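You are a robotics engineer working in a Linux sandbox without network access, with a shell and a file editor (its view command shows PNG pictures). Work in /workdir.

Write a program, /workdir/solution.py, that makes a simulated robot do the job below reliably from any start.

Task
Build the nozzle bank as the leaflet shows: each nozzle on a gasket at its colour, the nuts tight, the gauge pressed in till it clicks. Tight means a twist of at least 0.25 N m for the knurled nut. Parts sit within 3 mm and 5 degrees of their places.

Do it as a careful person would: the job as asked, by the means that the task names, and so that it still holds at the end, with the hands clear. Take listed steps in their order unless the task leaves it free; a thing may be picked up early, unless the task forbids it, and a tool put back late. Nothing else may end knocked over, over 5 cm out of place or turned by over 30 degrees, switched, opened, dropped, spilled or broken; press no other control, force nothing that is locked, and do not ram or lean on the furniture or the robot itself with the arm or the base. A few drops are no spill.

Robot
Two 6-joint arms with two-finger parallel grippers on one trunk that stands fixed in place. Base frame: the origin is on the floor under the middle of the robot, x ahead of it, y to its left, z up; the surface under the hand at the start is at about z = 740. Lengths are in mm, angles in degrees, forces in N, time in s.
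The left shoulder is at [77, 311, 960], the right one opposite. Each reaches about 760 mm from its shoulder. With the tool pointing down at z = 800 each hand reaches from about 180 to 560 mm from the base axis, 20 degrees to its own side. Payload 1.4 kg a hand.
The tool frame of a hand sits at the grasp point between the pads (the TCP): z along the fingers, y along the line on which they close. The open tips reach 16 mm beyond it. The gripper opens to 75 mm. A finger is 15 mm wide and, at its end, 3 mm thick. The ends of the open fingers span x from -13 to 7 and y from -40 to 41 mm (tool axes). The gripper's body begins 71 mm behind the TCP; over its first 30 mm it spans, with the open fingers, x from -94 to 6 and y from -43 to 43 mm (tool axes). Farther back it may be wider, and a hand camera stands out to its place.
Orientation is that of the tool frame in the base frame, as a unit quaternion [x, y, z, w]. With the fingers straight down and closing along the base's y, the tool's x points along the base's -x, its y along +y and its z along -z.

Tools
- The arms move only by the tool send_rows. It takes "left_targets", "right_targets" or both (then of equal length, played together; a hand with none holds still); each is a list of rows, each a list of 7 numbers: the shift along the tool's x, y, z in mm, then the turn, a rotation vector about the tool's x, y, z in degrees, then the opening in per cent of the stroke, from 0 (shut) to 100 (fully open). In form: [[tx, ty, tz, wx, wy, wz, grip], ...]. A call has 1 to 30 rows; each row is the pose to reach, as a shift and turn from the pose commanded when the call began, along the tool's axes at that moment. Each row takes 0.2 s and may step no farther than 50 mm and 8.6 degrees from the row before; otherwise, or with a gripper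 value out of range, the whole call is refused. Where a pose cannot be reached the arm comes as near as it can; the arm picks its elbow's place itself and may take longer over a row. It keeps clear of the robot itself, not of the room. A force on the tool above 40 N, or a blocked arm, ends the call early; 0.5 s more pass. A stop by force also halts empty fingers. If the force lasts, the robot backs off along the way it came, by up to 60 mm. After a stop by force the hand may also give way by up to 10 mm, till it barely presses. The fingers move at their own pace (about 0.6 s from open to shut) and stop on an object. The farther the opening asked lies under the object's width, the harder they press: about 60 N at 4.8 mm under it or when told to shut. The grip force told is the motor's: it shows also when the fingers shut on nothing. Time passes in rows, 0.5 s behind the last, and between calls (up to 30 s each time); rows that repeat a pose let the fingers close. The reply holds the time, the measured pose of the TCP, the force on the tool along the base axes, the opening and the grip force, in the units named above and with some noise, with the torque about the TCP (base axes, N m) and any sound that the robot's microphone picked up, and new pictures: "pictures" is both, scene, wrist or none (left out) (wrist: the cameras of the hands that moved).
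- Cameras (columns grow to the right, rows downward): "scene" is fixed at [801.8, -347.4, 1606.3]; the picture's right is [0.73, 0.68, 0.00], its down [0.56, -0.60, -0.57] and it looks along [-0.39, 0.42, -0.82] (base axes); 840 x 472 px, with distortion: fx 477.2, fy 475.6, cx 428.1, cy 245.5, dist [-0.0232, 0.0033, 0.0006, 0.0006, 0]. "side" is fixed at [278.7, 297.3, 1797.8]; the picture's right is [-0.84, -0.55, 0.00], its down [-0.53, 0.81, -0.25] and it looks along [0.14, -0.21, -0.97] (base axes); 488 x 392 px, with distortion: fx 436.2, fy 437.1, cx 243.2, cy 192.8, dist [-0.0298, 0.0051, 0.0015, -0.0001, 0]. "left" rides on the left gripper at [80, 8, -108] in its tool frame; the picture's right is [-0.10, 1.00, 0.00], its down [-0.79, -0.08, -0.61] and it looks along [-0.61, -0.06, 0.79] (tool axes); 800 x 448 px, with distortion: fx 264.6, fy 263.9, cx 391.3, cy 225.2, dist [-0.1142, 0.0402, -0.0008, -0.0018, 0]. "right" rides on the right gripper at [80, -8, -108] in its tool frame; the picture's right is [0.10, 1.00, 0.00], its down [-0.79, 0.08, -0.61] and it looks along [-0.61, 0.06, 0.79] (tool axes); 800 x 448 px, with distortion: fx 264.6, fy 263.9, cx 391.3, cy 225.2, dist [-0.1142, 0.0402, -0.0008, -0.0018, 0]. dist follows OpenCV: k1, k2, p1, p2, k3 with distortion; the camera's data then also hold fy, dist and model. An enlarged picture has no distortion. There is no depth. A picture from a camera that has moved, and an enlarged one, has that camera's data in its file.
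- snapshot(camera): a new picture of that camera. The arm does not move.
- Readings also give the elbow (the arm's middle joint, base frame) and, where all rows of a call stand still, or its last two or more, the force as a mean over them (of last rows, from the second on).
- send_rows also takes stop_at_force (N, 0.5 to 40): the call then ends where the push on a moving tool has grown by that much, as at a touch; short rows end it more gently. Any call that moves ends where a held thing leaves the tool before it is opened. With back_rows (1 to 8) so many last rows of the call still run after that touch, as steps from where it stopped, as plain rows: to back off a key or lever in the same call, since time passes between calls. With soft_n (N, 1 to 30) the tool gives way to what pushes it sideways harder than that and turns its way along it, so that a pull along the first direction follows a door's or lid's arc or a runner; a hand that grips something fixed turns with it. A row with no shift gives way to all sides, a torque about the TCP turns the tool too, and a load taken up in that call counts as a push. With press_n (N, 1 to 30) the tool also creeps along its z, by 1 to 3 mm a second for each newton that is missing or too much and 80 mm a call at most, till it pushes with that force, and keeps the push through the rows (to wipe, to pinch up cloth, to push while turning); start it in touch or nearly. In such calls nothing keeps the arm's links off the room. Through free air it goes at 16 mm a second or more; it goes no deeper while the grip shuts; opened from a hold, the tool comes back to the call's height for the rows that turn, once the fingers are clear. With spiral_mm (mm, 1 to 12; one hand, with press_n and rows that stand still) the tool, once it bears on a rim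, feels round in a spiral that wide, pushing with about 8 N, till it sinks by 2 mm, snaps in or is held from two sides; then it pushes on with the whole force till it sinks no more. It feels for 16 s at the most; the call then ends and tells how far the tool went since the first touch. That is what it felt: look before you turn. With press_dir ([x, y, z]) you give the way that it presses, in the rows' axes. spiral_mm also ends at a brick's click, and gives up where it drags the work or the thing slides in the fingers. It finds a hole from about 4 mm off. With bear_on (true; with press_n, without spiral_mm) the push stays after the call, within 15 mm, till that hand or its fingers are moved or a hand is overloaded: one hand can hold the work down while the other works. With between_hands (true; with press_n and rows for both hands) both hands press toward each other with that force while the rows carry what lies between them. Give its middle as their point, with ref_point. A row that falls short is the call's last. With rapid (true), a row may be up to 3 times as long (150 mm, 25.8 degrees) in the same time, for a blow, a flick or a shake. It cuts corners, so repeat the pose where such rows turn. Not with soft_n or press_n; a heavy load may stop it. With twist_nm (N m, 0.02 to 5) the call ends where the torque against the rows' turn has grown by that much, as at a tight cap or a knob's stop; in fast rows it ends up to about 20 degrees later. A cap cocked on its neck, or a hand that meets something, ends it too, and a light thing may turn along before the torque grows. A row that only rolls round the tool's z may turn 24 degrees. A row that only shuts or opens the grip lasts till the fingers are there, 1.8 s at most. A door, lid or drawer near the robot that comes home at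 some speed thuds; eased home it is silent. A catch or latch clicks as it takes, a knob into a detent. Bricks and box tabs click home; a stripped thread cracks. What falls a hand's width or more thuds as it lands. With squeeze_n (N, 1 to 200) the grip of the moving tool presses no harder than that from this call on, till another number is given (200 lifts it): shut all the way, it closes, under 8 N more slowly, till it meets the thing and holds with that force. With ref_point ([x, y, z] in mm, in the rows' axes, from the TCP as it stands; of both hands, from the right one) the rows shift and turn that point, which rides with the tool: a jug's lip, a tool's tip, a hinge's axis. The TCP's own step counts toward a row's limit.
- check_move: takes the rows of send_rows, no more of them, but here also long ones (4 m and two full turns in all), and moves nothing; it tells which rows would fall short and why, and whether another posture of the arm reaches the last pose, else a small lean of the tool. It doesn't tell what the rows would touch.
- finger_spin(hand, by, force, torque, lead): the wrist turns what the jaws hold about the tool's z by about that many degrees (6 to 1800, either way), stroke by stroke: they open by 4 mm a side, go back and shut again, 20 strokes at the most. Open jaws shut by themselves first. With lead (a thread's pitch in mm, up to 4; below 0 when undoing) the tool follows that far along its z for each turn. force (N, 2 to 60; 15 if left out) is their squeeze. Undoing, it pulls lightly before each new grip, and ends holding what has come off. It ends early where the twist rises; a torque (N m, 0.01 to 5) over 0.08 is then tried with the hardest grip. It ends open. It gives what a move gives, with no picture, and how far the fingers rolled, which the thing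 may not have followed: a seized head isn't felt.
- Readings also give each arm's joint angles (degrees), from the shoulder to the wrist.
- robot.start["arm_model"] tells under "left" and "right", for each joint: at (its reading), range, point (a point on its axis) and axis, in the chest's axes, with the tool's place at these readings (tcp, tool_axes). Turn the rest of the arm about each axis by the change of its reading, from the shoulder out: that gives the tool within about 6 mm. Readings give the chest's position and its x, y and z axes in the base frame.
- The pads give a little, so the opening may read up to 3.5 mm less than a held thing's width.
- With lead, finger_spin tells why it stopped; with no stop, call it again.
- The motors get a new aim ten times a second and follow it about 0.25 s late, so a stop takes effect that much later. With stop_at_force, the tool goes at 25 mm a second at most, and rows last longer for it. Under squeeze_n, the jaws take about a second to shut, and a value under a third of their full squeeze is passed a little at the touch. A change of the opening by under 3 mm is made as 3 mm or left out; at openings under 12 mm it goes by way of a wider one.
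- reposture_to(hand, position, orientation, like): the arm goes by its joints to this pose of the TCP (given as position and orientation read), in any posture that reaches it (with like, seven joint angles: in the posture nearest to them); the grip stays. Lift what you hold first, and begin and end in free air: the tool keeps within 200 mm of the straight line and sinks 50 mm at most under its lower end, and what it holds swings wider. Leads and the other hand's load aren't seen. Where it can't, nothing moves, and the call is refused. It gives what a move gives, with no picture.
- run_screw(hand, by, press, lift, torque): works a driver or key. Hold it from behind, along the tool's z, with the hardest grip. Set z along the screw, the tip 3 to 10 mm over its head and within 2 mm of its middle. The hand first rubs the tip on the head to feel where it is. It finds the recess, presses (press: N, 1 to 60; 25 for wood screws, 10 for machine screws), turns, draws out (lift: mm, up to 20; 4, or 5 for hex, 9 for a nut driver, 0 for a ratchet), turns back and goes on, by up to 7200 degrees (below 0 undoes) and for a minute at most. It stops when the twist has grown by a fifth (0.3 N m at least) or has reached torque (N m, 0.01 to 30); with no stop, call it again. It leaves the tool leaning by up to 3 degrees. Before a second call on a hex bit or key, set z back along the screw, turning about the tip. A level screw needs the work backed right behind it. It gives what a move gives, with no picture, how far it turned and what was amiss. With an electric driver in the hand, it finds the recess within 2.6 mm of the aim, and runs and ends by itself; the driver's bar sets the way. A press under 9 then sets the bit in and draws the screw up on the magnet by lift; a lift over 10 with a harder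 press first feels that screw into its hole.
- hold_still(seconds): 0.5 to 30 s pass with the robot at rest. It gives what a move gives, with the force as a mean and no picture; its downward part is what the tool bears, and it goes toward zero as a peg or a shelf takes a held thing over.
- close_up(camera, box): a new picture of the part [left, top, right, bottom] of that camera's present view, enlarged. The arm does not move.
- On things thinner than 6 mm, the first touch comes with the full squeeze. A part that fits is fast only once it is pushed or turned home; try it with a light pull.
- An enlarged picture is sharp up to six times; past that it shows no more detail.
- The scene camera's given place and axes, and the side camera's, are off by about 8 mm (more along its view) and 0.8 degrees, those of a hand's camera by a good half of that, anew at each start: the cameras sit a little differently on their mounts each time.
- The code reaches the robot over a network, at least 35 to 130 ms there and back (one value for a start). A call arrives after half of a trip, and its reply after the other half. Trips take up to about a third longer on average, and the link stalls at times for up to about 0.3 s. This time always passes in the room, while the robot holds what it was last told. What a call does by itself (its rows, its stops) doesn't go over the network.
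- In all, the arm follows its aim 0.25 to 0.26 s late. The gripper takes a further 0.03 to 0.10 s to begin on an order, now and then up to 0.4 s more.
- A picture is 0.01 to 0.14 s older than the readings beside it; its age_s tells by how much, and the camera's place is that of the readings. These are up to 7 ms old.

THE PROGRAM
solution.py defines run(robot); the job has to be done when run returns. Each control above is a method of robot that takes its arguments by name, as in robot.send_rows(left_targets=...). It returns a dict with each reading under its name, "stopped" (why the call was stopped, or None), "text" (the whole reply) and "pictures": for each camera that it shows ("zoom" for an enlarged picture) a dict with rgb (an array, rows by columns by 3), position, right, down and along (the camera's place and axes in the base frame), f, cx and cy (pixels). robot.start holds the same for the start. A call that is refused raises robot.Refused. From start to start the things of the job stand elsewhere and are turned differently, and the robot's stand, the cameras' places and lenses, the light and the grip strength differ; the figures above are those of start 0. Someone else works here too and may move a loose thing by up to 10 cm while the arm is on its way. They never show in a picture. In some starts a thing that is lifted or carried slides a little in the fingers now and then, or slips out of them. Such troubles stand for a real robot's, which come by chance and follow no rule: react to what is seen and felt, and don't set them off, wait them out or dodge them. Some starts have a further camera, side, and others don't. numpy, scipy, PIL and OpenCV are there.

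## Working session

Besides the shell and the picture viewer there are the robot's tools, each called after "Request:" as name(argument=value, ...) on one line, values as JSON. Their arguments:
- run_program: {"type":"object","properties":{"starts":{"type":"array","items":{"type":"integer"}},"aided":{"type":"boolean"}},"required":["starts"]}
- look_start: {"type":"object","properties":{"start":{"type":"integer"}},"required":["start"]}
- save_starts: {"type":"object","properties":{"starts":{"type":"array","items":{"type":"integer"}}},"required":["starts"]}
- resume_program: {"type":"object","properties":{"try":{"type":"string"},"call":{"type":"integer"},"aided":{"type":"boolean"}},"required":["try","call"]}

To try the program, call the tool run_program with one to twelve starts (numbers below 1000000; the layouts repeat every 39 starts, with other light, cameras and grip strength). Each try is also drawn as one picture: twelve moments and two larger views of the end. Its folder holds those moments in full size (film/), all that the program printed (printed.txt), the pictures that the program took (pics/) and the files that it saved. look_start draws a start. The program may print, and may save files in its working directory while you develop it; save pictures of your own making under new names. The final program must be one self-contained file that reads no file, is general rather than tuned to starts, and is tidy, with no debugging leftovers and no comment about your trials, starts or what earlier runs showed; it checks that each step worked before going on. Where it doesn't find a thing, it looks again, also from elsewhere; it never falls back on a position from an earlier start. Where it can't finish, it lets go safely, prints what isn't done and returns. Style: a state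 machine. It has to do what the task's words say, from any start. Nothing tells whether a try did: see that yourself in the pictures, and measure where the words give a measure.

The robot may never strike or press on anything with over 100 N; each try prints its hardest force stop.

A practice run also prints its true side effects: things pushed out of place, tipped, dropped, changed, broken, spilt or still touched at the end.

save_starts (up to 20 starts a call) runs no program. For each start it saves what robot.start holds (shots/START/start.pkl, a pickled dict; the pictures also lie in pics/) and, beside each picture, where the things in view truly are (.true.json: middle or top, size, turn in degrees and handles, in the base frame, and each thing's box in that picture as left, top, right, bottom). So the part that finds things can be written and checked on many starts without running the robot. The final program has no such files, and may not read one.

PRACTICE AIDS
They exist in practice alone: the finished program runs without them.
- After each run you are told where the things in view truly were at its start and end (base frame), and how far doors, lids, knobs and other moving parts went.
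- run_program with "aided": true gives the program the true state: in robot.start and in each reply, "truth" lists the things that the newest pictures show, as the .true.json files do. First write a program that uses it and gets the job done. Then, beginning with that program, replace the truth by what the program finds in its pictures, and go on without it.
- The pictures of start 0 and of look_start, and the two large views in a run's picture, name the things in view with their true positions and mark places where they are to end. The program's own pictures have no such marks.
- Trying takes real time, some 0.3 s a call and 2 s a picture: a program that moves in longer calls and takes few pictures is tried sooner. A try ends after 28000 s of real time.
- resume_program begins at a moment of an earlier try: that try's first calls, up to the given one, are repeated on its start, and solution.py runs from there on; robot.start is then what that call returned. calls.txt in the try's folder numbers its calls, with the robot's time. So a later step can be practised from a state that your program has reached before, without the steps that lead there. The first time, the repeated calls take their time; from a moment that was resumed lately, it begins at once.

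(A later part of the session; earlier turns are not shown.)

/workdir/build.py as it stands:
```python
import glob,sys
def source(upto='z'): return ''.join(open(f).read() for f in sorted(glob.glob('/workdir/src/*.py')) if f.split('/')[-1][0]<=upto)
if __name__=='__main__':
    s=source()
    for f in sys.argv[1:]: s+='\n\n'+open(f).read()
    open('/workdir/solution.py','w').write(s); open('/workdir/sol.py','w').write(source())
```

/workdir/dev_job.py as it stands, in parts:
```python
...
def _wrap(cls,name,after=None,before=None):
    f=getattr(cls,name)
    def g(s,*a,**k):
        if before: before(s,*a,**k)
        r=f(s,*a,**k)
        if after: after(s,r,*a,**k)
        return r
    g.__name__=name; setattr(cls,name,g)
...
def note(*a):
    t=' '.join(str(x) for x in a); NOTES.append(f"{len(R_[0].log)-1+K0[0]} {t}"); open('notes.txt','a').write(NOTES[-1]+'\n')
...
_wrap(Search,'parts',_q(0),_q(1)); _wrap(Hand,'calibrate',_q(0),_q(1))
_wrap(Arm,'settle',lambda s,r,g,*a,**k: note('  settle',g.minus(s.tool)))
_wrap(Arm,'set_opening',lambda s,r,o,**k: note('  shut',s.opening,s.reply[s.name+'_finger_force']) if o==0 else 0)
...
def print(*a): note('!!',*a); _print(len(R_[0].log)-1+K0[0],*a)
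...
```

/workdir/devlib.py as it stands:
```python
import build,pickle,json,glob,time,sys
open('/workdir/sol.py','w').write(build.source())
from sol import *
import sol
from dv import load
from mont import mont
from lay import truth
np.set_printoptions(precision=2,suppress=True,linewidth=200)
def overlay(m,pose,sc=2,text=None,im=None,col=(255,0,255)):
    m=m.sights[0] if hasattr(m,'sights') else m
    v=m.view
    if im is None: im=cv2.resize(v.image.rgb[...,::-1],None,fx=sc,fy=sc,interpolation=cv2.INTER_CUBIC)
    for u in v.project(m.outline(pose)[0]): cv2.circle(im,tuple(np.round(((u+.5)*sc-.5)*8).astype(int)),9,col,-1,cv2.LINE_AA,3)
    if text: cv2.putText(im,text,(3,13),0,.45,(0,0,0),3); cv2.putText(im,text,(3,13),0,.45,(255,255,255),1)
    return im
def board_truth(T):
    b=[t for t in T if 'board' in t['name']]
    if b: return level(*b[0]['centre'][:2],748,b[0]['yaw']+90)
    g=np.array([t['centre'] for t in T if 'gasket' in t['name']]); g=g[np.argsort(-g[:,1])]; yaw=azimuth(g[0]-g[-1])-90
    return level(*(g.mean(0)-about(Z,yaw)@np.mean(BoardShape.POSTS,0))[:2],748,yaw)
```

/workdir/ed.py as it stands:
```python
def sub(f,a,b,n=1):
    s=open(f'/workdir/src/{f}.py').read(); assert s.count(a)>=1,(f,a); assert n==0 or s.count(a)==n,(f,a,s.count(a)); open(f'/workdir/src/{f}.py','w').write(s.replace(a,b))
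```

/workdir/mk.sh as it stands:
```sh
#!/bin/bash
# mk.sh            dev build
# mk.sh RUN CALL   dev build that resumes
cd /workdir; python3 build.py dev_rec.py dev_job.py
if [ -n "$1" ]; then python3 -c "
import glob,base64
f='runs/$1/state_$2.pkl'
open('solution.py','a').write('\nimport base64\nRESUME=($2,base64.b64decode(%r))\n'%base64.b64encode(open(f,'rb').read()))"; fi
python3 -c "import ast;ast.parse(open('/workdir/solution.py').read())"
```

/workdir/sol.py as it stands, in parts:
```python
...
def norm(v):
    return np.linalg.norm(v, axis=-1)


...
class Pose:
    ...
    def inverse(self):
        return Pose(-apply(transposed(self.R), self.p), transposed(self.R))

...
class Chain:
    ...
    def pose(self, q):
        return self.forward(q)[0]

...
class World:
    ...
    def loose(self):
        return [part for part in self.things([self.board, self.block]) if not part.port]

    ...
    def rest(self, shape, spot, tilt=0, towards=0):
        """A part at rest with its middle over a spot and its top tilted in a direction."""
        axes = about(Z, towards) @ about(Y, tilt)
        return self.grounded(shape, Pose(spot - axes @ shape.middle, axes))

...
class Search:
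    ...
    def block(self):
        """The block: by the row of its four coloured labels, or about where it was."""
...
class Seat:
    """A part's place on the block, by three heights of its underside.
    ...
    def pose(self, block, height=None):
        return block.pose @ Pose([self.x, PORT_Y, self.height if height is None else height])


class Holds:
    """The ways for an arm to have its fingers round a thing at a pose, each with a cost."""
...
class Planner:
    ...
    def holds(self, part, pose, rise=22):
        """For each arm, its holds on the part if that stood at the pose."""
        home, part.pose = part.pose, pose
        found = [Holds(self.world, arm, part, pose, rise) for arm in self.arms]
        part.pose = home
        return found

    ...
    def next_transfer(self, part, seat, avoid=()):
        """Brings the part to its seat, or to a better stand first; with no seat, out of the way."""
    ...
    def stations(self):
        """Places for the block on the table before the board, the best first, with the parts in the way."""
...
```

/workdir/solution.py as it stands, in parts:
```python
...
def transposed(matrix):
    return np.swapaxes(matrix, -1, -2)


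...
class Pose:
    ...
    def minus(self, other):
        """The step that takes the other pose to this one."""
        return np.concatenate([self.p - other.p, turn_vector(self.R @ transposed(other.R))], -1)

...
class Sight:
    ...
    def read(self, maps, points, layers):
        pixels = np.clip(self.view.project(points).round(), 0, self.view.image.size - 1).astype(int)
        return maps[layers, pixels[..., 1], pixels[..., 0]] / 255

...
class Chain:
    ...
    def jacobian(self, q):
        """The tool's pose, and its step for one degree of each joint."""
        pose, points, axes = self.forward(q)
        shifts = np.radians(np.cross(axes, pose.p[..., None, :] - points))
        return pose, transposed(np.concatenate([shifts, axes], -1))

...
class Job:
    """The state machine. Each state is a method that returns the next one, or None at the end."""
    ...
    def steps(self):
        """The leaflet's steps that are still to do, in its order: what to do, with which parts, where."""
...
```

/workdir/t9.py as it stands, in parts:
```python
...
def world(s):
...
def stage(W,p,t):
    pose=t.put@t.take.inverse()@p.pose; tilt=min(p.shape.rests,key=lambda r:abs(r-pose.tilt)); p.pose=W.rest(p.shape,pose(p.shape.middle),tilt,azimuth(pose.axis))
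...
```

```bash
cd /workdir; (timeout 500 python3 t9.py 0 1 2 3 4 6 7 9 10 11 12 13 > o1.txt 2>&1 & timeout 500 python3 t9.py 15 16 18 19 20 21 24 25 28 26 27 > o2.txt 2>&1; wait); cat o1.txt o2.txt | cut -c1-330
```

```text
0 NO BLOCK st [308. -14.] -114 h77  blockers [] | l0>0:0.5 l0>0:0.5 r0>0:0.5 r0>0:0.5 | l0>0:0.1 l0>0:0.1 l0>0:0.1 l6>6:0.7 | r18>0:0.8 r0>0:0.1 r18>18:2.5 r0>0:0.1 | l18>18:2.8 24s
1 st [300. -42.] -90 h84 l20>20:1.3 blockers [] | l0>0:0.4 l0>0:0.4 r0>0:0.4 r0>0:0.4 | l0>0:0.0 l6>6:0.9 l11>11:2.7+l31>54:7.2+l0>0:0.3 l7>7:0.6+l37>60:7.5 | r0>0:0.0 r12>6:0.8 r0>0:0.0 r18>0:0.9 | r0>0:0.5 33s
2 NO BLOCK st [308.  42.] 74 h70  blockers [] | l0>0:0.5 l0>0:0.5 r0>0:0.5 r0>0:0.5 | l0>0:0.1 l0>0:0.1 l0>0:0.1 l0>0:0.1 | r24>24:8.0 r0>0:0.4 r0>0:0.1 r6>12:0.8 | r0>0:0.5 22s
3 NO BLOCK st [308.  98.] 90 h77  blockers [] | l0>0:0.4 l0>0:0.4 l0>0:0.4 r0>0:0.4 | l0>0:0.0 l0>0:0.0 l6>6:0.6 l0>0:0.0 | l12>12:4.6 l18>18:8.3 r0>0:0.0 r0>0:0.0 | r0>0:0.4 25s
4 NO BLOCK st [340.  14.] -98 h77  blockers [] | l0>0:0.4 l0>0:0.4 l0>0:1.9 r0>0:0.4 | l0>0:0.0 l0>0:0.2 l0>0:0.0 FAIL[551.   448.   752.36] | r18>18:3.6 r0>0:0.0 r0>0:0.0 r18>18:2.0 | l24>24:4.7 18s
6 st [308. 112.] 90 h77 l20>20:2.3 blockers ['blue nozzle'] l0>0:0.0 | l0>0:0.4 l0>0:0.4 l0>0:0.4 l0>0:0.4 | l0>0:0.0 l0>0:0.0 l0>0:0.0 l0>0:0.0 | r0>0:0.0+r24>24:4.5+l0>0:0.0 l24>24:4.9 r0>0:0.3 r0>0:0.0 | r0>0:0.4 28s
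7 NO BLOCK st [292.  14.] -106 h77  blockers [] | l0>0:0.5 l0>0:0.5 r0>0:0.5 r0>0:0.5 | l0>0:0.1 l0>0:0.4 l0>0:0.1 l0>0:0.2 | r0>0:0.2 r0>0:0.1 r0>0:0.1 r0>0:0.1 | l18>18:3.1 25s
9 NO BLOCK st [300.   0.] -90 h77  blockers [] | l0>0:0.4 l0>0:0.4 l6>6:1.7 r0>0:0.4 | l0>0:0.0 l0>0:0.0 l0>0:0.0 l0>0:1.1 | r18>0:0.8 r0>0:0.7 r30>30:7.5 r0>0:0.0 | r12>12:2.5 21s
10 NO BLOCK st [308.  98.] 90 h77  blockers [] | l0>0:0.4 l0>0:0.4 l0>0:0.4 r0>0:0.4 | l0>0:0.0 l7>7:0.6+l37>60:5.2 l6>6:0.8 l0>0:0.0 | r6>6:1.8+l0>0:0.0 r18>18:4.5 r0>0:0.1 r0>0:0.1 | r0>0:0.4 34s
11 NO BLOCK st [380.  28.] -82 h84  blockers [] | l0>0:0.4 l0>0:0.4 l0>0:0.5 r0>0:1.4 | l0>0:0.0 l0>0:0.0 l0>0:0.3 l12>12:4.6 | l0>0:0.0 r24>24:4.8 r18>18:2.3 r0>0:0.0 | l30>30:6.6 20s
12 NO BLOCK st [292.  28.] -90 h78  blockers [] | l0>0:0.4 l0>0:0.4 r0>0:0.4 r0>0:0.4 | l0>0:0.0 l37>60:5.0 l6>6:0.7 l0>0:0.1 | r12>12:2.1 r0>0:0.0 r0>0:0.0 r0>0:0.0 | r18>18:4.7 24s
13 st [300. 140.] -90 h77 l8>8:0.3 blockers [] | l0>0:0.4 l0>0:0.4 l0>0:0.4 l0>0:0.4 | l0>0:0.0 l6>6:0.9 l0>0:0.0 l31>54:6.5+l0>0:0.0 | l12>12:1.4 r18>18:3.3 r0>0:0.0 r0>0:0.0 | l0>0:0.4 19s
15 NO BLOCK st [300.  98.] -82 h77  blockers [] | l0>0:0.4 l0>0:0.4 r0>0:0.4 r0>0:0.4 | l0>0:0.0 l37>60:4.9 l32>54:8.0+l0>0:0.0 l0>0:0.0 | r18>18:5.8 r6>6:0.7 r12>12:1.4 r0>0:0.0 | l12>12:3.4 22s
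16 st [276. -14.] -98 h70 l24>24:3.9 blockers [] | l0>0:0.4 l0>0:0.4 l0>0:0.4 r0>0:0.4 | l0>0:0.0 l0>0:0.0 l5>5:2.1+l37>60:4.9 l0>0:0.9 | r0>0:0.0 r0>0:0.0 r0>0:0.0 r6>12:0.8 | l0>0:1.2 25s
18 NO BLOCK st [300.   0.] -90 h84  blockers [] | l0>0:0.4 l0>0:0.4 l0>0:0.4 l0>0:1.5 | l0>0:0.0 l0>0:0.0 l0>0:0.0 l0>0:1.1 | l0>0:0.0 r24>24:6.5 r0>0:0.0 r18>0:0.8 | r12>12:2.9 22s
19 st [300.   0.] -90 h84 l20>20:1.1 blockers [] | l0>0:0.4 l0>0:0.4 l0>0:0.4 r0>0:0.4 | l0>0:0.0 l6>6:0.6 l0>0:0.0 l0>0:1.1 | r0>0:0.0 r12>12:1.8 r0>0:0.0 r0>0:0.0 | r12>12:2.5 19s
20 NO BLOCK st [308.   0.] 90 h77  blockers [] | l0>0:0.4 l0>0:0.4 l6>6:2.0 r0>0:0.4 | l0>0:0.0 l0>0:0.0 l37>60:4.9 l0>0:0.0 | r24>24:5.9 r0>0:0.0 r30>30:8.5 r6>12:0.7 | r0>0:0.4 17s
21 st [276.  42.] -98 h77 l20>20:2.0 blockers [] | l0>0:0.4 l0>0:0.4 l0>0:0.4 r0>0:0.4 | l0>0:0.0 l0>0:0.0 l0>0:0.0 l0>0:0.0 | r0>0:0.7 r0>0:0.0 r0>0:0.0 r6>12:0.8 | l0>0:0.6 19s
24 st [284.   0.] 82 h77 l16>16:1.9 blockers [] | l0>0:0.4 l0>0:0.4 l0>0:0.4 r0>0:0.4 | l0>0:0.0 l0>0:0.0 l0>0:0.3 l0>0:0.0 | r0>0:1.1 r0>0:0.0 r6>12:0.8 r6>12:0.8 | r0>0:0.5 19s
25 st [308.  70.] 90 h77 l28>28:5.9 blockers ['green nozzle'] l0>0:0.0 | l0>0:0.4 l0>0:0.4 l0>0:0.4 r0>0:0.4 | l0>0:0.0 l0>0:0.0 l0>0:0.0 l0>0:0.0 | r0>0:0.8+l0>0:0.0 r0>0:1.4 r0>0:0.0 r6>12:0.7 | r0>0:0.4 23s
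28 NO BLOCK st [300. -14.] -90 h84  blockers [] | l0>0:0.4 l0>0:0.4 l6>6:1.8 r0>0:0.4 | l0>0:0.0 l7>7:0.6+l31>54:7.0+l0>0:0.0 l0>0:0.0 l0>0:2.2 | r30>30:8.0 r0>0:0.0 r0>0:0.0 r24>24:5.0 | r6>6:1.5 27s
26 NO BLOCK st [300.   0.] -90 h78  blockers [] | l0>0:0.4 l0>0:0.4 r0>0:1.3 r0>0:0.4 | l0>0:0.0 l0>0:0.0 l0>0:0.0 l37>48:9.5+l0>0:1.1 | r36>36:14.0 r0>0:0.0 r0>0:0.0 r12>12:1.4 | r12>12:2.5 28s
27 NO BLOCK st [284. -42.] 82 h70  blockers [] | l0>0:0.4 l0>0:0.4 r0>0:0.4 r0>0:0.4 | l0>0:0.0 l12>7:4.0+l32>54:7.6+l0>0:0.0 l0>0:0.0 l0>0:0.4 | r0>0:0.0 r0>0:0.0 r0>0:0.0 r6>12:0.8 | r0>0:0.5 34s
```

```bash
cd /workdir; cat > t57.py <<'E'
from t9 import *
for s in map(int,sys.argv[1:]):
    W,A=world(s); P=Planner(W,A); W.block.pose=P.stations()[0][0]
    for p in W.nozzles:
        if p.pose.tilt<45: continue
        c=p.middle; out=[]; seat=Seat(p.name.split()[0],p.shape)
        for tw in range(0,360,30):
            p.pose=W.rest(p.shape,c,97,tw); o=[]
            for k in range(4):
                t=P.next_transfer(p,seat); o.append(f'{t.cost:.0f}' if t else f'FAIL{[len(h) for h in P.holds(p,p.pose)]}')
                if not t or t.seat: break
                stage(W,p,t)
            out.append('+'.join(o))
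        p.pose=W.rest(p.shape,c,97,0)
        print(s,p.name,c.round(),W.board.pose.inverse()(c).round(),' '.join(out),flush=True)
E
(timeout 560 python3 t57.py 4 26 1 > o1.txt 2>&1 & timeout 560 python3 t57.py 28 27 15 > o2.txt 2>&1; wait); cat o1.txt o2.txt
```

```text
4 red nozzle [551. 448. 752.] [-67. 393.   4.] FAIL[0, 0] FAIL[0, 0] 5+7+1 1+7+1 5 9+1 9+1 9+1 10+1 8+1 1+7+1 4+7+1
26 red nozzle [560. 446. 752.] [-45. 397.   4.] FAIL[0, 0] FAIL[0, 0] 7+13+1 1+13+1 6 10+1 12+1 10+1 10+1 1+13+1 1+13+1 5+13+1
1 green nozzle [337. 198. 752.] [-181.  243.    4.] 1+7+0 7+0 6+0 5 11+0 0+6 0+6 4+7+0 1+7+0 1+7+0 7+0 1+7+0
1 red nozzle [442. 350. 752.] [-76. 395.   4.] 1+7 1+7 8+5 7 7 10+5 10+5 10+5 8+5 7+5 8+5 1+7
28 blue nozzle [482. 445. 752.] [-136.  390.    4.] 1+7+0 2+7+0 1+7+0 7+0 5 10 10 11 10 11 1+7+0 1+7+0
27 green nozzle [330. 238. 752.] [-188.  235.    4.] 1+8+0 1+8+0 8+0 6 8 2+5 3+5 3+5 2+8+0 2+5 6+8+0 9+0
15 blue nozzle [470. 408. 752.] [-97. 406.   4.] 1+6 1+6 1+6 7+0 5 5 5 5 5 5 1+6 1+6
15 green nozzle [381. 205. 752.] [-189.  204.    4.] 1+8+0 1+8+0 8+0 4 5 10 8 0+5 1+8+0 10 1+8+0 1+8+0
```

```bash
cd /workdir; cat > t58.py <<'E'
from t9 import *
s=4
W,A=world(s); P=Planner(W,A); W.block.pose=P.stations()[0][0]
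p=W.nozzles[3]; c=p.middle
print([(q.name,(q.middle-c).round()) for q in W.loose() if norm(q.middle-c)<120])
od=Holds.demand; ok=Holds.keep
def keep(s,ch): n=len(s); ok(s,ch); print(n,'->',len(s),end='; ')
Holds.keep=keep
for tw in(0,30,60):
    p.pose=W.rest(p.shape,c,97,tw); Holds(W,A[0],p,p.pose); print()
E
python3 t58.py
```

```text
[('red nozzle', array([0., 0., 0.]))]
11 -> 11; 11 -> 0; 
12 -> 12; 12 -> 0; 
19 -> 19; 19 -> 1; 1 -> 1; 1 -> 1; 1 -> 1; 1 -> 1; 1 -> 1; 
```

```bash
cd /workdir; python3 - <<'E'
from ed import sub
sub('e_world','range(-120, 91, 6)','range(-120, 127, 6)')
E
(timeout 560 python3 t57.py 4 > o1.txt 2>&1 & timeout 560 python3 t57.py 26 > o2.txt 2>&1; wait); cat o1.txt o2.txt
```

```text
4 red nozzle [551. 448. 752.] [-67. 393.   4.] 1+7+1 1+7+1 1+7+1 1+7+1 5 9+1 9+1 9+1 10+1 8+1 1+7+1 1+7+1
26 red nozzle [560. 446. 752.] [-45. 397.   4.] 2+13+1 2+13+1 2+13+1 1+13+1 6 10+1 12+1 10+1 10+1 1+13+1 1+13+1 2+13+1
```

```bash
cd /workdir; python3 - <<'E'
s=open('dev_job.py').read()
s=s.replace("_wrap(Arm,'settle',lambda s,r,g,*a,**k: note('  settle',g.minus(s.tool)))","_wrap(Arm,'settle',lambda s,r,g,*a,**k: note('  settle',g.minus(s.tool),'corr %.0f'%norm((s.chain.jacobian(s.q)[1]@(s.trim-s._t0))[:3])),lambda s,*a,**k: setattr(s,'_t0',s.trim.copy()))")
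open('dev_job.py','w').write(s)
E
./mk.sh 028_start22 118; cat >> solution.py <<'E'
_ch=Job.choose
def _c(s):
    if len(s.steps())<=14: return None
    return _ch(s)
Job.choose=_c
E
```

```text
(no output)
```

Request:
resume_program(try="028_start22", call=118, aided=true)

```text
start 22: the program ran to its end; ended at 265 s after 10 calls; force stops 0; side effects: none; picture: runs/029_start22/film.png
truly, at the start (base frame, mm): manifold block middle [608.0, 55.0, 778.0], turned -99.0 degrees; white gasket middle [450.0, 173.0, 759.0], turned -90.0 degrees; yellow nozzle middle [510.0, 240.0, 769.0], turned -90.0 degrees; white gasket middle [450.0, 111.0, 759.0], turned -90.0 degrees; blue nozzle middle [300.0, 272.0, 761.0], turned 152.0 degrees; white gasket middle [450.0, -48.0, 759.0], turned -90.0 degrees; green nozzle middle [460.0, 251.0, 769.0], turned -67.0 degrees; white gasket middle [450.0, -110.0, 759.0], turned -90.0 degrees; red nozzle middle [497.0, 353.0, 769.0], turned 60.0 degrees; knurled nut middle [252.0, -128.0, 750.0], turned 152.0 degrees; knurled nut middle [412.0, -302.0, 757.0], turned 155.0 degrees; knurled nut middle [569.0, -243.0, 758.0], turned 99.0 degrees; knurled nut middle [572.0, -325.0, 758.0], turned 61.0 degrees; vacuum gauge middle [385.0, -133.0, 759.0], turned 151.0 degrees; nozzle bank board middle [568.0, 5.0, 754.0], turned -90.0 degrees
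truly, at the end (base frame, mm): manifold block middle [331.0, 80.0, 770.0], turned -106.0 degrees; white gasket middle [360.0, 168.0, 792.0], turned -108.0 degrees; yellow nozzle middle [510.0, 240.0, 769.0], turned -90.0 degrees; white gasket middle [341.0, 102.0, 792.0], turned -105.0 degrees; blue nozzle middle [300.0, 272.0, 761.0], turned 152.0 degrees; white gasket middle [450.0, -48.0, 759.0], turned -90.0 degrees; green nozzle middle [460.0, 251.0, 769.0], turned -67.0 degrees; white gasket middle [450.0, -110.0, 759.0], turned -90.0 degrees; red nozzle middle [497.0, 353.0, 769.0], turned 60.0 degrees; knurled nut middle [252.0, -128.0, 750.0], turned 152.0 degrees; knurled nut middle [412.0, -302.0, 757.0], turned 155.0 degrees; knurled nut middle [569.0, -243.0, 758.0], turned 99.0 degrees; knurled nut middle [572.0, -325.0, 758.0], turned 61.0 degrees; vacuum gauge middle [385.0, -133.0, 759.0], turned 151.0 degrees; nozzle bank board middle [568.0, 5.0, 754.0], turned -90.0 degrees; nozzle bank leaflet middle [843.0, 57.0, 873.0], turned -90.0 degrees
)
    ~~~~~~~~~~~~~~~~~~~~~~~~~~~~~~~~^^^^^^^^^^^^^^^^^^^^^^^^^^^^^^^
  File "solution.py", line 1802, in pick
    self.take(part, tool)
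    ~~~~~~~~~^^^^^^^^^^^^
  File "solution.py", line 1792, in take
    arm.set_opening(0, squeeze_n=grip.squeeze)
    ~~~~~~~~~~~~~~~^^^^^^^^^^^^^^^^^^^^^^^^^^^
  File "solution.py", line 2276, in g
    r=f(s,*a,**k)
  File "solution.py", line 957, in set_opening
    self.send(np.tile(self.at_ease(), (2, 1)))
                      ~~~~~~~~~~~~^^
  File "solution.py", line 886, in at_ease
    return self.q + self.trim.clip(-0.2, 0.2) + self.wind_up(self.links, self.load * Z)
                                                ~~~~~~~~~~~~^^^^^^^^^^^^^^^^^^^^^^^^^^^
  File "solution.py", line 872, in wind_up
    return np.degrees(apply(transposed(jacobian[:, :3]), force)) / 1000 / STIFFNESS
                      ~~~~~^^^^^^^^^^^^^^^^^^^^^^^^^^^^^^^^^^^^
  File "solution.py", line 41, in apply
    return (matrix @ np.asarray(v, float)[..., None])[..., 0]
            ~~~~~~~^~~~~~~~~~~~~~~~~~~~~~~~~~~~~~~~~
ValueError: matmul: Input operand 1 has a mismatch in its core dimension 0, with gufunc signature (n?,k),(k,m?)->(n?,m?) (size 3 is different from 6)
```

```bash
cd /workdir; python3 - <<'E'
from ed import sub
sub('d_arm','transposed(jacobian[:, :3]), force','transposed(jacobian[..., :3, :]), force')
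E
./mk.sh 028_start22 118; cat > stop14.txt <<'E'
_ch=Job.choose
def _c(s):
    if len(s.steps())<=13: return None
    return _ch(s)
Job.choose=_c
E
cat stop14.txt >> solution.py
```

```text
(no output)
```

Request:
resume_program(try="028_start22", call=118, aided=true)

```text
start 22: the program ran to its end; ended at 329 s after 51 calls; force stops 0; side effects: none; picture: runs/030_start22/film.png
truly, at the start (base frame, mm): manifold block middle [608.0, 55.0, 778.0], turned -99.0 degrees; white gasket middle [450.0, 173.0, 759.0], turned -90.0 degrees; yellow nozzle middle [510.0, 240.0, 769.0], turned -90.0 degrees; white gasket middle [450.0, 111.0, 759.0], turned -90.0 degrees; blue nozzle middle [300.0, 272.0, 761.0], turned 152.0 degrees; white gasket middle [450.0, -48.0, 759.0], turned -90.0 degrees; green nozzle middle [460.0, 251.0, 769.0], turned -67.0 degrees; white gasket middle [450.0, -110.0, 759.0], turned -90.0 degrees; red nozzle middle [497.0, 353.0, 769.0], turned 60.0 degrees; knurled nut middle [252.0, -128.0, 750.0], turned 152.0 degrees; knurled nut middle [412.0, -302.0, 757.0], turned 155.0 degrees; knurled nut middle [569.0, -243.0, 758.0], turned 99.0 degrees; knurled nut middle [572.0, -325.0, 758.0], turned 61.0 degrees; vacuum gauge middle [385.0, -133.0, 759.0], turned 151.0 degrees; nozzle bank board middle [568.0, 5.0, 754.0], turned -90.0 degrees
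truly, at the end (base frame, mm): manifold block middle [331.0, 80.0, 770.0], turned -106.0 degrees; white gasket middle [360.0, 168.0, 792.0], turned -108.0 degrees; yellow nozzle middle [510.0, 240.0, 769.0], turned -90.0 degrees; white gasket middle [341.0, 102.0, 792.0], turned -105.0 degrees; blue nozzle middle [300.0, 272.0, 761.0], turned 152.0 degrees; white gasket middle [322.0, 34.0, 792.0], turned -104.0 degrees; green nozzle middle [460.0, 251.0, 769.0], turned -67.0 degrees; white gasket middle [303.0, -34.0, 792.0], turned -109.0 degrees; red nozzle middle [497.0, 353.0, 769.0], turned 60.0 degrees; knurled nut middle [252.0, -128.0, 750.0], turned 152.0 degrees; knurled nut middle [412.0, -302.0, 757.0], turned 155.0 degrees; knurled nut middle [569.0, -243.0, 758.0], turned 99.0 degrees; knurled nut middle [572.0, -325.0, 758.0], turned 61.0 degrees; vacuum gauge middle [385.0, -133.0, 759.0], turned 151.0 degrees; nozzle bank board middle [568.0, 5.0, 754.0], turned -90.0 degrees
169 Not done: put on the yellow nozzle at the yellow port; put on the blue nozzle at the blue port; put on the green nozzle at the green port; put on the red nozzle at the red port; put on the nut at the yellow port; put on the nut at the blue port; put on the nut at the green port; put on the nut at the red port; tighten the nut at the yellow port; tighten the nut at the blue port; tighten the nut at the green port; tighten the nut at the red port; press in the gauge at the gauge port
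```

```bash
cd /workdir; cat runs/030_start22/notes.txt | cut -c1-160; ./mk.sh
```

```text
118 PICK gasket
121   fit gasket 0.70 1.00 [-0.8 -0.1  2.1  0.6 -2.  -0. ]
129   settle [-1.3  0.4 -2.4 -0.  -0.1 -0.1] corr 3
130   round right gasket 0 [-1.6 -1.7  0.3]
132   shut 28.5 7.6
133 FIT gasket
136   fit gasket 0.67 1.00 [ 0.7  0.4 -1.6  1.9 -0.5  0.3]
136   fit block 0.63 0.86 [ 1.3  0.7 -0.2  0.1 -0.3 -0.2]
143   settle [-0.7 -0.6 -0.3  0.   0.2 -0.1] corr 4
144   height 53.9
144   insert green True [-0.8 -0.7  3.9]
149   fit block 0.63 0.92 [-1.7  0.4  0.4 -0.1 -0.1  0.2]
149   fit gasket 0.70 0.92 [ 0.6  0.  -0.  -0.   0.9  0. ]
149   sits gasket green True False
149 PICK gasket
151   fit gasket 0.70 1.00 [-1.8 -0.3  2.1  0.7 -2.6 -0. ]
154   settle [-0.9 -0.5 -0.  -0.2  0.2 -0.2] corr 1
155   round right gasket 0 [-1.   0.1 -1.3]
157   shut 28.2 14.3
158 FIT gasket
161   fit gasket 0.68 1.00 [-1.7  0.4 -1.4  4.6 -1.  -0.1]
161   fit block 0.62 0.79 [ 1.7 -0.4 -0.4 -0.  -0.2 -0. ]
163   settle [ 0.6  0.2 -0.5 -0.2  0.3 -0.1] corr 3
164   height 54.9
164   insert red True [-0.  -0.1  4.9]
169   fit block 0.60 0.90 [-0.6 -0.2  0.3 -0.2 -0.1 -0. ]
169   fit gasket 0.67 0.92 [ 0.4 -0.4 -0.7  0.2  0.9 -0. ]
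169   sits gasket red True False
169 !! Not done: put on the yellow nozzle at the yellow port; put on the blue nozzle at the blue port; put on the green nozzle at the green port; put on the red
```

Request:
run_program(starts=[8,12,16,18,19,21,24,25], aided=true)

```text
start 8: the program ran to its end; ended at 894 s after 473 calls; force stops 0; side effects: none; picture: runs/031_start8/film.png
truly, at the start (base frame, mm): manifold block middle [601.0, 157.0, 778.0], turned 87.0 degrees; white gasket middle [450.0, 223.0, 759.0], turned -90.0 degrees; yellow nozzle middle [478.0, 302.0, 769.0], turned 94.0 degrees; white gasket middle [450.0, 161.0, 759.0], turned -90.0 degrees; blue nozzle middle [378.0, 362.0, 761.0], turned -91.0 degrees; white gasket middle [450.0, 2.0, 759.0], turned -90.0 degrees; green nozzle middle [363.0, 207.0, 761.0], turned -113.0 degrees; white gasket middle [450.0, -60.0, 759.0], turned -90.0 degrees; red nozzle middle [510.0, 360.0, 769.0], turned -90.0 degrees; knurled nut middle [450.0, -197.0, 758.0], turned -90.0 degrees; knurled nut middle [317.0, -148.0, 750.0], turned -9.0 degrees; knurled nut middle [557.0, -210.0, 758.0], turned 169.0 degrees; knurled nut middle [536.0, -314.0, 756.0], turned 73.0 degrees; vacuum gauge middle [416.0, -117.0, 759.0], turned 92.0 degrees; nozzle bank board middle [568.0, 55.0, 754.0], turned -90.0 degrees
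truly, at the end (base frame, mm): manifold block middle [298.0, 73.0, 770.0], turned 103.0 degrees; white gasket middle [267.0, 185.0, 792.0], turned -76.0 degrees; yellow nozzle middle [470.0, 211.0, 760.0], turned -175.0 degrees; white gasket middle [284.0, 118.0, 792.0], turned -77.0 degrees; blue nozzle middle [300.0, 49.0, 815.0], turned -94.0 degrees; white gasket middle [300.0, 49.0, 792.0], turned -107.0 degrees; green nozzle middle [284.0, 117.0, 815.0], turned -104.0 degrees; white gasket middle [316.0, -19.0, 792.0], turned -82.0 degrees; red nozzle middle [267.0, 185.0, 815.0], turned -78.0 degrees; knurled nut middle [450.0, -197.0, 758.0], turned -90.0 degrees; knurled nut middle [317.0, -148.0, 750.0], turned -9.0 degrees; knurled nut middle [557.0, -210.0, 758.0], turned 169.0 degrees; knurled nut middle [536.0, -315.0, 756.0], turned 73.0 degrees; vacuum gauge middle [416.0, -109.0, 757.0], turned 86.0 degrees; gas meter middle [240.0, -735.0, 940.0], turned 180.0 degrees; dust cap middle [305.0, -750.0, 1075.0], turned -180.0 degrees
201 Setback: the blue nozzle is not where it was
280 Setback: the left arm was stopped: stopped in row 8 (left hand): the held thing left the tool; the commanded pose is now the measured one
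346 Setback: the fingers do not get round the yellow nozzle
409 Setback: the fingers do not get round the yellow nozzle
470 Setback: the fingers do not get round the yellow nozzle
473 Not done: put on the yellow nozzle at the yellow port; put on the nut at the red port; put on the nut at the green port; put on the nut at the blue port; put on the nut at the yellow port; tighten the nut at the red port; tighten the nut at the green port; tighten the nut at the blue port; tighten the nut at the yellow port; press in the gauge at the gauge port

start 12: the program ran to its end; ended at 1555 s after 792 calls; force stops 0; side effects: none; picture: runs/031_start12/film.png
truly, at the start (base frame, mm): manifold block middle [584.0, 78.0, 778.0], turned -106.0 degrees; white gasket middle [400.0, 173.0, 759.0], turned -90.0 degrees; yellow nozzle middle [462.0, 211.0, 769.0], turned 160.0 degrees; white gasket middle [400.0, 111.0, 759.0], turned -90.0 degrees; blue nozzle middle [343.0, 306.0, 752.0], turned -99.0 degrees; white gasket middle [400.0, -48.0, 759.0], turned -90.0 degrees; green nozzle middle [247.0, 252.0, 761.0], turned 90.0 degrees; white gasket middle [400.0, -110.0, 759.0], turned -90.0 degrees; red nozzle middle [459.0, 357.0, 769.0], turned 61.0 degrees; knurled nut middle [400.0, -247.0, 758.0], turned -90.0 degrees; knurled nut middle [223.0, -199.0, 750.0], turned -88.0 degrees; knurled nut middle [476.0, -282.0, 758.0], turned 79.0 degrees; knurled nut middle [475.0, -345.0, 758.0], turned -69.0 degrees; vacuum gauge middle [380.0, -178.0, 767.0], turned 56.0 degrees; gas meter middle [190.0, -785.0, 940.0], turned 180.0 degrees; nozzle bank board middle [518.0, 5.0, 754.0], turned -90.0 degrees
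truly, at the end (base frame, mm): manifold block middle [294.0, 16.0, 770.0], turned -90.0 degrees; white gasket middle [298.0, 110.0, 792.0], turned -87.0 degrees; yellow nozzle middle [298.0, 109.0, 815.0], turned 171.0 degrees; white gasket middle [298.0, 40.0, 792.0], turned -93.0 degrees; blue nozzle middle [298.0, 40.0, 815.0], turned 24.0 degrees; white gasket middle [298.0, -30.0, 792.0], turned -94.0 degrees; green nozzle middle [298.0, -30.0, 815.0], turned 97.0 degrees; white gasket middle [298.0, -101.0, 792.0], turned -87.0 degrees; red nozzle middle [298.0, -101.0, 815.0], turned 72.0 degrees; knurled nut middle [298.0, 40.0, 792.0], turned -108.0 degrees; knurled nut middle [298.0, 110.0, 792.0], turned -138.0 degrees; knurled nut middle [298.0, -30.0, 792.0], turned 38.0 degrees; knurled nut middle [298.0, -100.0, 792.0], turned -86.0 degrees; vacuum gauge middle [298.0, 167.0, 797.0], turned 93.0 degrees; gas meter middle [190.0, -785.0, 940.0], turned 180.0 degrees; dust cap middle [125.0, -800.0, 1075.0], turned -180.0 degrees
241 Setback: the left arm was stopped: stopped in row 12 (left hand): the held thing left the tool; the commanded pose is now the measured one
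792 The nozzle bank is built.

start 16: the program ran to its end; ended at 1584 s after 817 calls; force stops 0; side effects: none; picture: runs/031_start16/film.png
truly, at the start (base frame, mm): manifold block middle [510.0, 22.0, 778.0], turned -96.0 degrees; white gasket middle [400.0, 223.0, 759.0], turned -90.0 degrees; yellow nozzle middle [460.0, 290.0, 769.0], turned -90.0 degrees; white gasket middle [400.0, 161.0, 759.0], turned -90.0 degrees; blue nozzle middle [292.0, 224.0, 761.0], turned -63.0 degrees; white gasket middle [400.0, 2.0, 759.0], turned -90.0 degrees; green nozzle middle [331.0, 318.0, 752.0], turned -51.0 degrees; white gasket middle [400.0, -60.0, 759.0], turned -90.0 degrees; red nozzle middle [416.0, 394.0, 769.0], turned 118.0 degrees; knurled nut middle [400.0, -197.0, 758.0], turned -90.0 degrees; knurled nut middle [359.0, -272.0, 756.0], turned -91.0 degrees; knurled nut middle [472.0, -197.0, 758.0], turned -90.0 degrees; knurled nut middle [537.0, -231.0, 758.0], turned 164.0 degrees; vacuum gauge middle [354.0, -132.0, 759.0], turned -49.0 degrees; nozzle bank board middle [518.0, 55.0, 754.0], turned -90.0 degrees
truly, at the end (base frame, mm): manifold block middle [278.0, -22.0, 770.0], turned -98.0 degrees; white gasket middle [293.0, 70.0, 792.0], turned -100.0 degrees; yellow nozzle middle [294.0, 70.0, 815.0], turned -94.0 degrees; white gasket middle [285.0, 1.0, 792.0], turned -103.0 degrees; blue nozzle middle [285.0, 1.0, 815.0], turned -53.0 degrees; white gasket middle [276.0, -68.0, 792.0], turned -101.0 degrees; green nozzle middle [275.0, -69.0, 815.0], turned -20.0 degrees; white gasket middle [266.0, -138.0, 792.0], turned -99.0 degrees; red nozzle middle [266.0, -138.0, 815.0], turned -50.0 degrees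; knurled nut middle [294.0, 70.0, 792.0], turned -113.0 degrees; knurled nut middle [266.0, -138.0, 792.0], turned -108.0 degrees; knurled nut middle [285.0, 0.0, 792.0], turned -114.0 degrees; knurled nut middle [275.0, -69.0, 792.0], turned 174.0 degrees; vacuum gauge middle [301.0, 126.0, 797.0], turned -94.0 degrees; gas meter middle [190.0, -735.0, 940.0], turned 180.0 degrees; dust cap middle [255.0, -750.0, 1075.0], turned -180.0 degrees
212 Setback: the left arm was stopped: stopped in row 6 (left hand): the held thing left the tool; the commanded pose is now the measured one
336 Setback: the right arm was stopped: stopped in row 6 (right hand): the held thing left the tool; the commanded pose is now the measured one
817 The nozzle bank is built.

start 18: the program ran to its end; ended at 682 s after 346 calls; force stops 0; side effects: none; picture: runs/031_start18/film.png
truly, at the start (base frame, mm): manifold block middle [593.0, 147.0, 778.0], turned -90.0 degrees; white gasket middle [500.0, 323.0, 759.0], turned -90.0 degrees; yellow nozzle middle [549.0, 365.0, 769.0], turned -163.0 degrees; white gasket middle [500.0, 261.0, 759.0], turned -90.0 degrees; blue nozzle middle [397.0, 490.0, 761.0], turned 14.0 degrees; white gasket middle [500.0, 102.0, 759.0], turned -90.0 degrees; green nozzle middle [369.0, 261.0, 761.0], turned 17.0 degrees; white gasket middle [500.0, 40.0, 759.0], turned -90.0 degrees; red nozzle middle [527.0, 487.0, 769.0], turned -95.0 degrees; knurled nut middle [374.0, -28.0, 750.0], turned 45.0 degrees; knurled nut middle [402.0, -119.0, 750.0], turned 76.0 degrees; knurled nut middle [601.0, -82.0, 758.0], turned 30.0 degrees; knurled nut middle [566.0, -210.0, 757.0], turned -50.0 degrees; vacuum gauge middle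 [503.0, -25.0, 773.0], turned -90.0 degrees; nozzle bank board middle [618.0, 155.0, 754.0], turned -90.0 degrees
truly, at the end (base frame, mm): manifold block middle [299.0, -14.0, 770.0], turned -90.0 degrees; white gasket middle [302.0, 79.0, 792.0], turned -85.0 degrees; yellow nozzle middle [413.0, 385.0, 761.0], turned -75.0 degrees; white gasket middle [302.0, 9.0, 792.0], turned -94.0 degrees; blue nozzle middle [397.0, 490.0, 761.0], turned 14.0 degrees; white gasket middle [303.0, -61.0, 792.0], turned -142.0 degrees; green nozzle middle [369.0, 261.0, 761.0], turned 17.0 degrees; white gasket middle [432.0, 175.0, 742.0], turned -136.0 degrees; red nozzle middle [527.0, 487.0, 769.0], turned -95.0 degrees; knurled nut middle [374.0, -28.0, 750.0], turned 45.0 degrees; knurled nut middle [402.0, -119.0, 750.0], turned 76.0 degrees; knurled nut middle [601.0, -82.0, 758.0], turned 30.0 degrees; knurled nut middle [566.0, -210.0, 757.0], turned -50.0 degrees; vacuum gauge middle [503.0, -25.0, 773.0], turned -90.0 degrees; gas meter middle [290.0, -635.0, 940.0], turned 180.0 degrees; dust cap middle [355.0, -650.0, 1075.0], turned -180.0 degrees
205 Setback: the gasket does not sit in the fingers as it should
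230 Setback: the gasket does not sit in the fingers as it should
259 Setback: the gasket does not sit in the fingers as it should
333 Setback: the gasket does not sit in the fingers as it should
346 Not done: put on the gasket at the red port; put on the yellow nozzle at the yellow port; put on the blue nozzle at the blue port; put on the green nozzle at the green port; put on the red nozzle at the red port; put on the nut at the yellow port; put on the nut at the blue port; put on the nut at the green port; put on the nut at the red port; tighten the nut at the yellow port; tighten the nut at the blue port; tighten the nut at the green port; tighten the nut at the red port; press in the gauge at the gauge port

start 19: the program ran to its end; ended at 1299 s after 660 calls; force stops 0; side effects: none; picture: runs/031_start19/film.png
truly, at the start (base frame, mm): manifold block middle [529.0, 109.0, 778.0], turned -89.0 degrees; white gasket middle [400.0, 223.0, 759.0], turned -90.0 degrees; yellow nozzle middle [460.0, 290.0, 769.0], turned -90.0 degrees; white gasket middle [400.0, 161.0, 759.0], turned -90.0 degrees; blue nozzle middle [257.0, 242.0, 761.0], turned -7.0 degrees; white gasket middle [400.0, 2.0, 759.0], turned -90.0 degrees; green nozzle middle [400.0, 267.0, 769.0], turned -3.0 degrees; white gasket middle [400.0, -60.0, 759.0], turned -90.0 degrees; red nozzle middle [460.0, 360.0, 769.0], turned -90.0 degrees; knurled nut middle [400.0, -197.0, 758.0], turned -90.0 degrees; knurled nut middle [400.0, -269.0, 758.0], turned -90.0 degrees; knurled nut middle [579.0, -204.0, 758.0], turned -53.0 degrees; knurled nut middle [465.0, -238.0, 758.0], turned -9.0 degrees; vacuum gauge middle [403.0, -125.0, 773.0], turned -90.0 degrees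; gas meter middle [190.0, -735.0, 940.0], turned 180.0 degrees; dust cap middle [255.0, -750.0, 1075.0], turned -180.0 degrees
truly, at the end (base frame, mm): manifold block middle [303.0, -26.0, 770.0], turned -91.0 degrees; white gasket middle [308.0, 67.0, 792.0], turned -53.0 degrees; yellow nozzle middle [308.0, 68.0, 815.0], turned -88.0 degrees; white gasket middle [308.0, -2.0, 792.0], turned -91.0 degrees; blue nozzle middle [308.0, -3.0, 815.0], turned 11.0 degrees; white gasket middle [307.0, -72.0, 792.0], turned -95.0 degrees; green nozzle middle [307.0, -72.0, 815.0], turned -5.0 degrees; white gasket middle [307.0, -142.0, 792.0], turned -111.0 degrees; red nozzle middle [306.0, -142.0, 815.0], turned 105.0 degrees; knurled nut middle [308.0, 68.0, 792.0], turned -107.0 degrees; knurled nut middle [306.0, -142.0, 792.0], turned -102.0 degrees; knurled nut middle [308.0, -2.0, 792.0], turned -74.0 degrees; knurled nut middle [307.0, -72.0, 792.0], turned -26.0 degrees; vacuum gauge middle [309.0, 125.0, 797.0], turned -96.0 degrees; gas meter middle [190.0, -735.0, 940.0], turned 180.0 degrees; dust cap middle [255.0, -750.0, 1075.0], turned -180.0 degrees
660 The nozzle bank is built.

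start 21: the program ran to its end; ended at 1316 s after 707 calls; force stops 0; side effects: none; picture: runs/031_start21/film.png
truly, at the start (base frame, mm): manifold block middle [493.0, 47.0, 778.0], turned -90.0 degrees; white gasket middle [400.0, 223.0, 759.0], turned -90.0 degrees; yellow nozzle middle [460.0, 290.0, 769.0], turned -90.0 degrees; white gasket middle [400.0, 161.0, 759.0], turned -90.0 degrees; blue nozzle middle [390.0, 394.0, 769.0], turned 95.0 degrees; white gasket middle [400.0, 2.0, 759.0], turned -90.0 degrees; green nozzle middle [329.0, 270.0, 761.0], turned 41.0 degrees; white gasket middle [400.0, -60.0, 759.0], turned -90.0 degrees; red nozzle middle [460.0, 360.0, 769.0], turned -90.0 degrees; knurled nut middle [415.0, -209.0, 758.0], turned -69.0 degrees; knurled nut middle [357.0, -307.0, 755.0], turned 15.0 degrees; knurled nut middle [517.0, -193.0, 758.0], turned 98.0 degrees; knurled nut middle [523.0, -290.0, 758.0], turned -135.0 degrees; vacuum gauge middle [341.0, -128.0, 759.0], turned 139.0 degrees; nozzle bank board middle [518.0, 55.0, 754.0], turned -90.0 degrees
truly, at the end (base frame, mm): manifold block middle [281.0, 33.0, 770.0], turned -99.0 degrees; white gasket middle [300.0, 126.0, 792.0], turned -93.0 degrees; yellow nozzle middle [299.0, 125.0, 815.0], turned -100.0 degrees; white gasket middle [289.0, 56.0, 792.0], turned -96.0 degrees; blue nozzle middle [289.0, 56.0, 815.0], turned 82.0 degrees; white gasket middle [278.0, -13.0, 792.0], turned -103.0 degrees; green nozzle middle [278.0, -13.0, 815.0], turned 28.0 degrees; white gasket middle [268.0, -82.0, 792.0], turned -101.0 degrees; red nozzle middle [268.0, -82.0, 815.0], turned -100.0 degrees; knurled nut middle [289.0, 56.0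, 792.0], turned -101.0 degrees; knurled nut middle [268.0, -82.0, 792.0], turned -44.0 degrees; knurled nut middle [300.0, 125.0, 792.0], turned 105.0 degrees; knurled nut middle [278.0, -13.0, 792.0], turned -93.0 degrees; vacuum gauge middle [308.0, 182.0, 797.0], turned 82.0 degrees; gas meter middle [190.0, -735.0, 940.0], turned 180.0 degrees
119 Setback: the gasket does not go on
707 The nozzle bank is built.

start 24: the program ran to its end; ended at 1043 s after 525 calls; force stops 2, the hardest at 41 N; side effects: none; picture: runs/031_start24/film.png
truly, at the start (base frame, mm): manifold block middle [534.0, 186.0, 778.0], turned 87.0 degrees; white gasket middle [400.0, 223.0, 759.0], turned -90.0 degrees; yellow nozzle middle [446.0, 250.0, 769.0], turned 67.0 degrees; white gasket middle [400.0, 161.0, 759.0], turned -90.0 degrees; blue nozzle middle [276.0, 257.0, 761.0], turned 64.0 degrees; white gasket middle [400.0, 2.0, 759.0], turned -90.0 degrees; green nozzle middle [398.0, 290.0, 769.0], turned -90.0 degrees; white gasket middle [400.0, -60.0, 759.0], turned -90.0 degrees; red nozzle middle [457.0, 393.0, 769.0], turned -42.0 degrees; knurled nut middle [421.0, -241.0, 758.0], turned -150.0 degrees; knurled nut middle [373.0, -313.0, 755.0], turned -162.0 degrees; knurled nut middle [502.0, -176.0, 758.0], turned 42.0 degrees; knurled nut middle [544.0, -311.0, 757.0], turned 41.0 degrees; vacuum gauge middle [361.0, -124.0, 759.0], turned -138.0 degrees; nozzle bank board middle [518.0, 55.0, 754.0], turned -90.0 degrees
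truly, at the end (base frame, mm): manifold block middle [283.0, 17.0, 770.0], turned 87.0 degrees; white gasket middle [285.0, 133.0, 792.0], turned 14.0 degrees; yellow nozzle middle [404.0, 256.0, 760.0], turned 98.0 degrees; white gasket middle [282.0, 63.0, 792.0], turned -97.0 degrees; blue nozzle middle [278.0, -7.0, 815.0], turned 64.0 degrees; white gasket middle [277.0, -6.0, 792.0], turned -98.0 degrees; green nozzle middle [282.0, 63.0, 815.0], turned -24.0 degrees; white gasket middle [273.0, -77.0, 792.0], turned -91.0 degrees; red nozzle middle [285.0, 133.0, 815.0], turned -50.0 degrees; knurled nut middle [421.0, -241.0, 758.0], turned -150.0 degrees; knurled nut middle [373.0, -313.0, 755.0], turned -162.0 degrees; knurled nut middle [502.0, -176.0, 758.0], turned 42.0 degrees; knurled nut middle [544.0, -311.0, 757.0], turned 41.0 degrees; vacuum gauge middle [361.0, -124.0, 759.0], turned -138.0 degrees; gas meter middle [190.0, -735.0, 940.0], turned 180.0 degrees; dust cap middle [255.0, -750.0, 1075.0], turned -180.0 degrees
69 Setback: the gasket is not in the fingers
202 Setback: the red nozzle is not where it was
264 Setback: the left arm was stopped: stopped in row 1 (left hand): the held thing left the tool; the commanded pose is now the measured one
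380 Setback: the yellow nozzle is not where it was
446 Setback: the left arm was stopped: stopped in row 9 (left hand): the force on the tool passed its limit at 41 N (the readings are from after the stop); the commanded pose is now the measured one
459 Setback: the left arm was stopped: stopped in row 9 (left hand): the force on the tool passed its limit at 40 N (the readings are from after the stop); the commanded pose is now the measured one
522 Setback: the fingers do not get round the yellow nozzle
525 Not done: put on the yellow nozzle at the yellow port; put on the nut at the red port; put on the nut at the green port; put on the nut at the blue port; put on the nut at the yellow port; tighten the nut at the red port; tighten the nut at the green port; tighten the nut at the blue port; tighten the nut at the yellow port; press in the gauge at the gauge port

start 25: the program ran to its end; ended at 1535 s after 785 calls; force stops 0; side effects: none; picture: runs/031_start25/film.png
truly, at the start (base frame, mm): manifold block middle [587.0, 226.0, 778.0], turned 99.0 degrees; white gasket middle [400.0, 223.0, 759.0], turned -90.0 degrees; yellow nozzle middle [429.0, 286.0, 769.0], turned 134.0 degrees; white gasket middle [400.0, 161.0, 759.0], turned -90.0 degrees; blue nozzle middle [374.0, 388.0, 769.0], turned 5.0 degrees; white gasket middle [400.0, 2.0, 759.0], turned -90.0 degrees; green nozzle middle [293.0, 195.0, 761.0], turned -48.0 degrees; white gasket middle [400.0, -60.0, 759.0], turned -90.0 degrees; red nozzle middle [460.0, 360.0, 769.0], turned -90.0 degrees; knurled nut middle [400.0, -197.0, 758.0], turned -90.0 degrees; knurled nut middle [357.0, -308.0, 755.0], turned -120.0 degrees; knurled nut middle [494.0, -183.0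, 758.0], turned -53.0 degrees; knurled nut middle [507.0, -258.0, 758.0], turned -2.0 degrees; vacuum gauge middle [335.0, -164.0, 759.0], turned -103.0 degrees; gas meter middle [190.0, -735.0, 940.0], turned 180.0 degrees; nozzle bank board middle [518.0, 55.0, 754.0], turned -90.0 degrees
truly, at the end (base frame, mm): manifold block middle [310.0, 88.0, 770.0], turned 85.0 degrees; white gasket middle [316.0, 204.0, 792.0], turned -95.0 degrees; yellow nozzle middle [297.0, -5.0, 815.0], turned -164.0 degrees; white gasket middle [310.0, 134.0, 792.0], turned -82.0 degrees; blue nozzle middle [303.0, 65.0, 815.0], turned 3.0 degrees; white gasket middle [303.0, 65.0, 792.0], turned -93.0 degrees; green nozzle middle [310.0, 134.0, 815.0], turned -98.0 degrees; white gasket middle [297.0, -5.0, 792.0], turned -92.0 degrees; red nozzle middle [316.0, 204.0, 815.0], turned -92.0 degrees; knurled nut middle [310.0, 134.0, 792.0], turned -141.0 degrees; knurled nut middle [297.0, -5.0, 792.0], turned -174.0 degrees; knurled nut middle [317.0, 204.0, 792.0], turned -117.0 degrees; knurled nut middle [304.0, 65.0, 792.0], turned -23.0 degrees; vacuum gauge middle [292.0, -62.0, 797.0], turned -129.0 degrees; gas meter middle [190.0, -735.0, 940.0], turned 180.0 degrees
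213 Setback: the yellow nozzle is not where it was
718 Setback: the right arm was stopped: stopped in row 6 (right hand): the held thing left the tool; the commanded pose is now the measured one
785 The nozzle bank is built.
```

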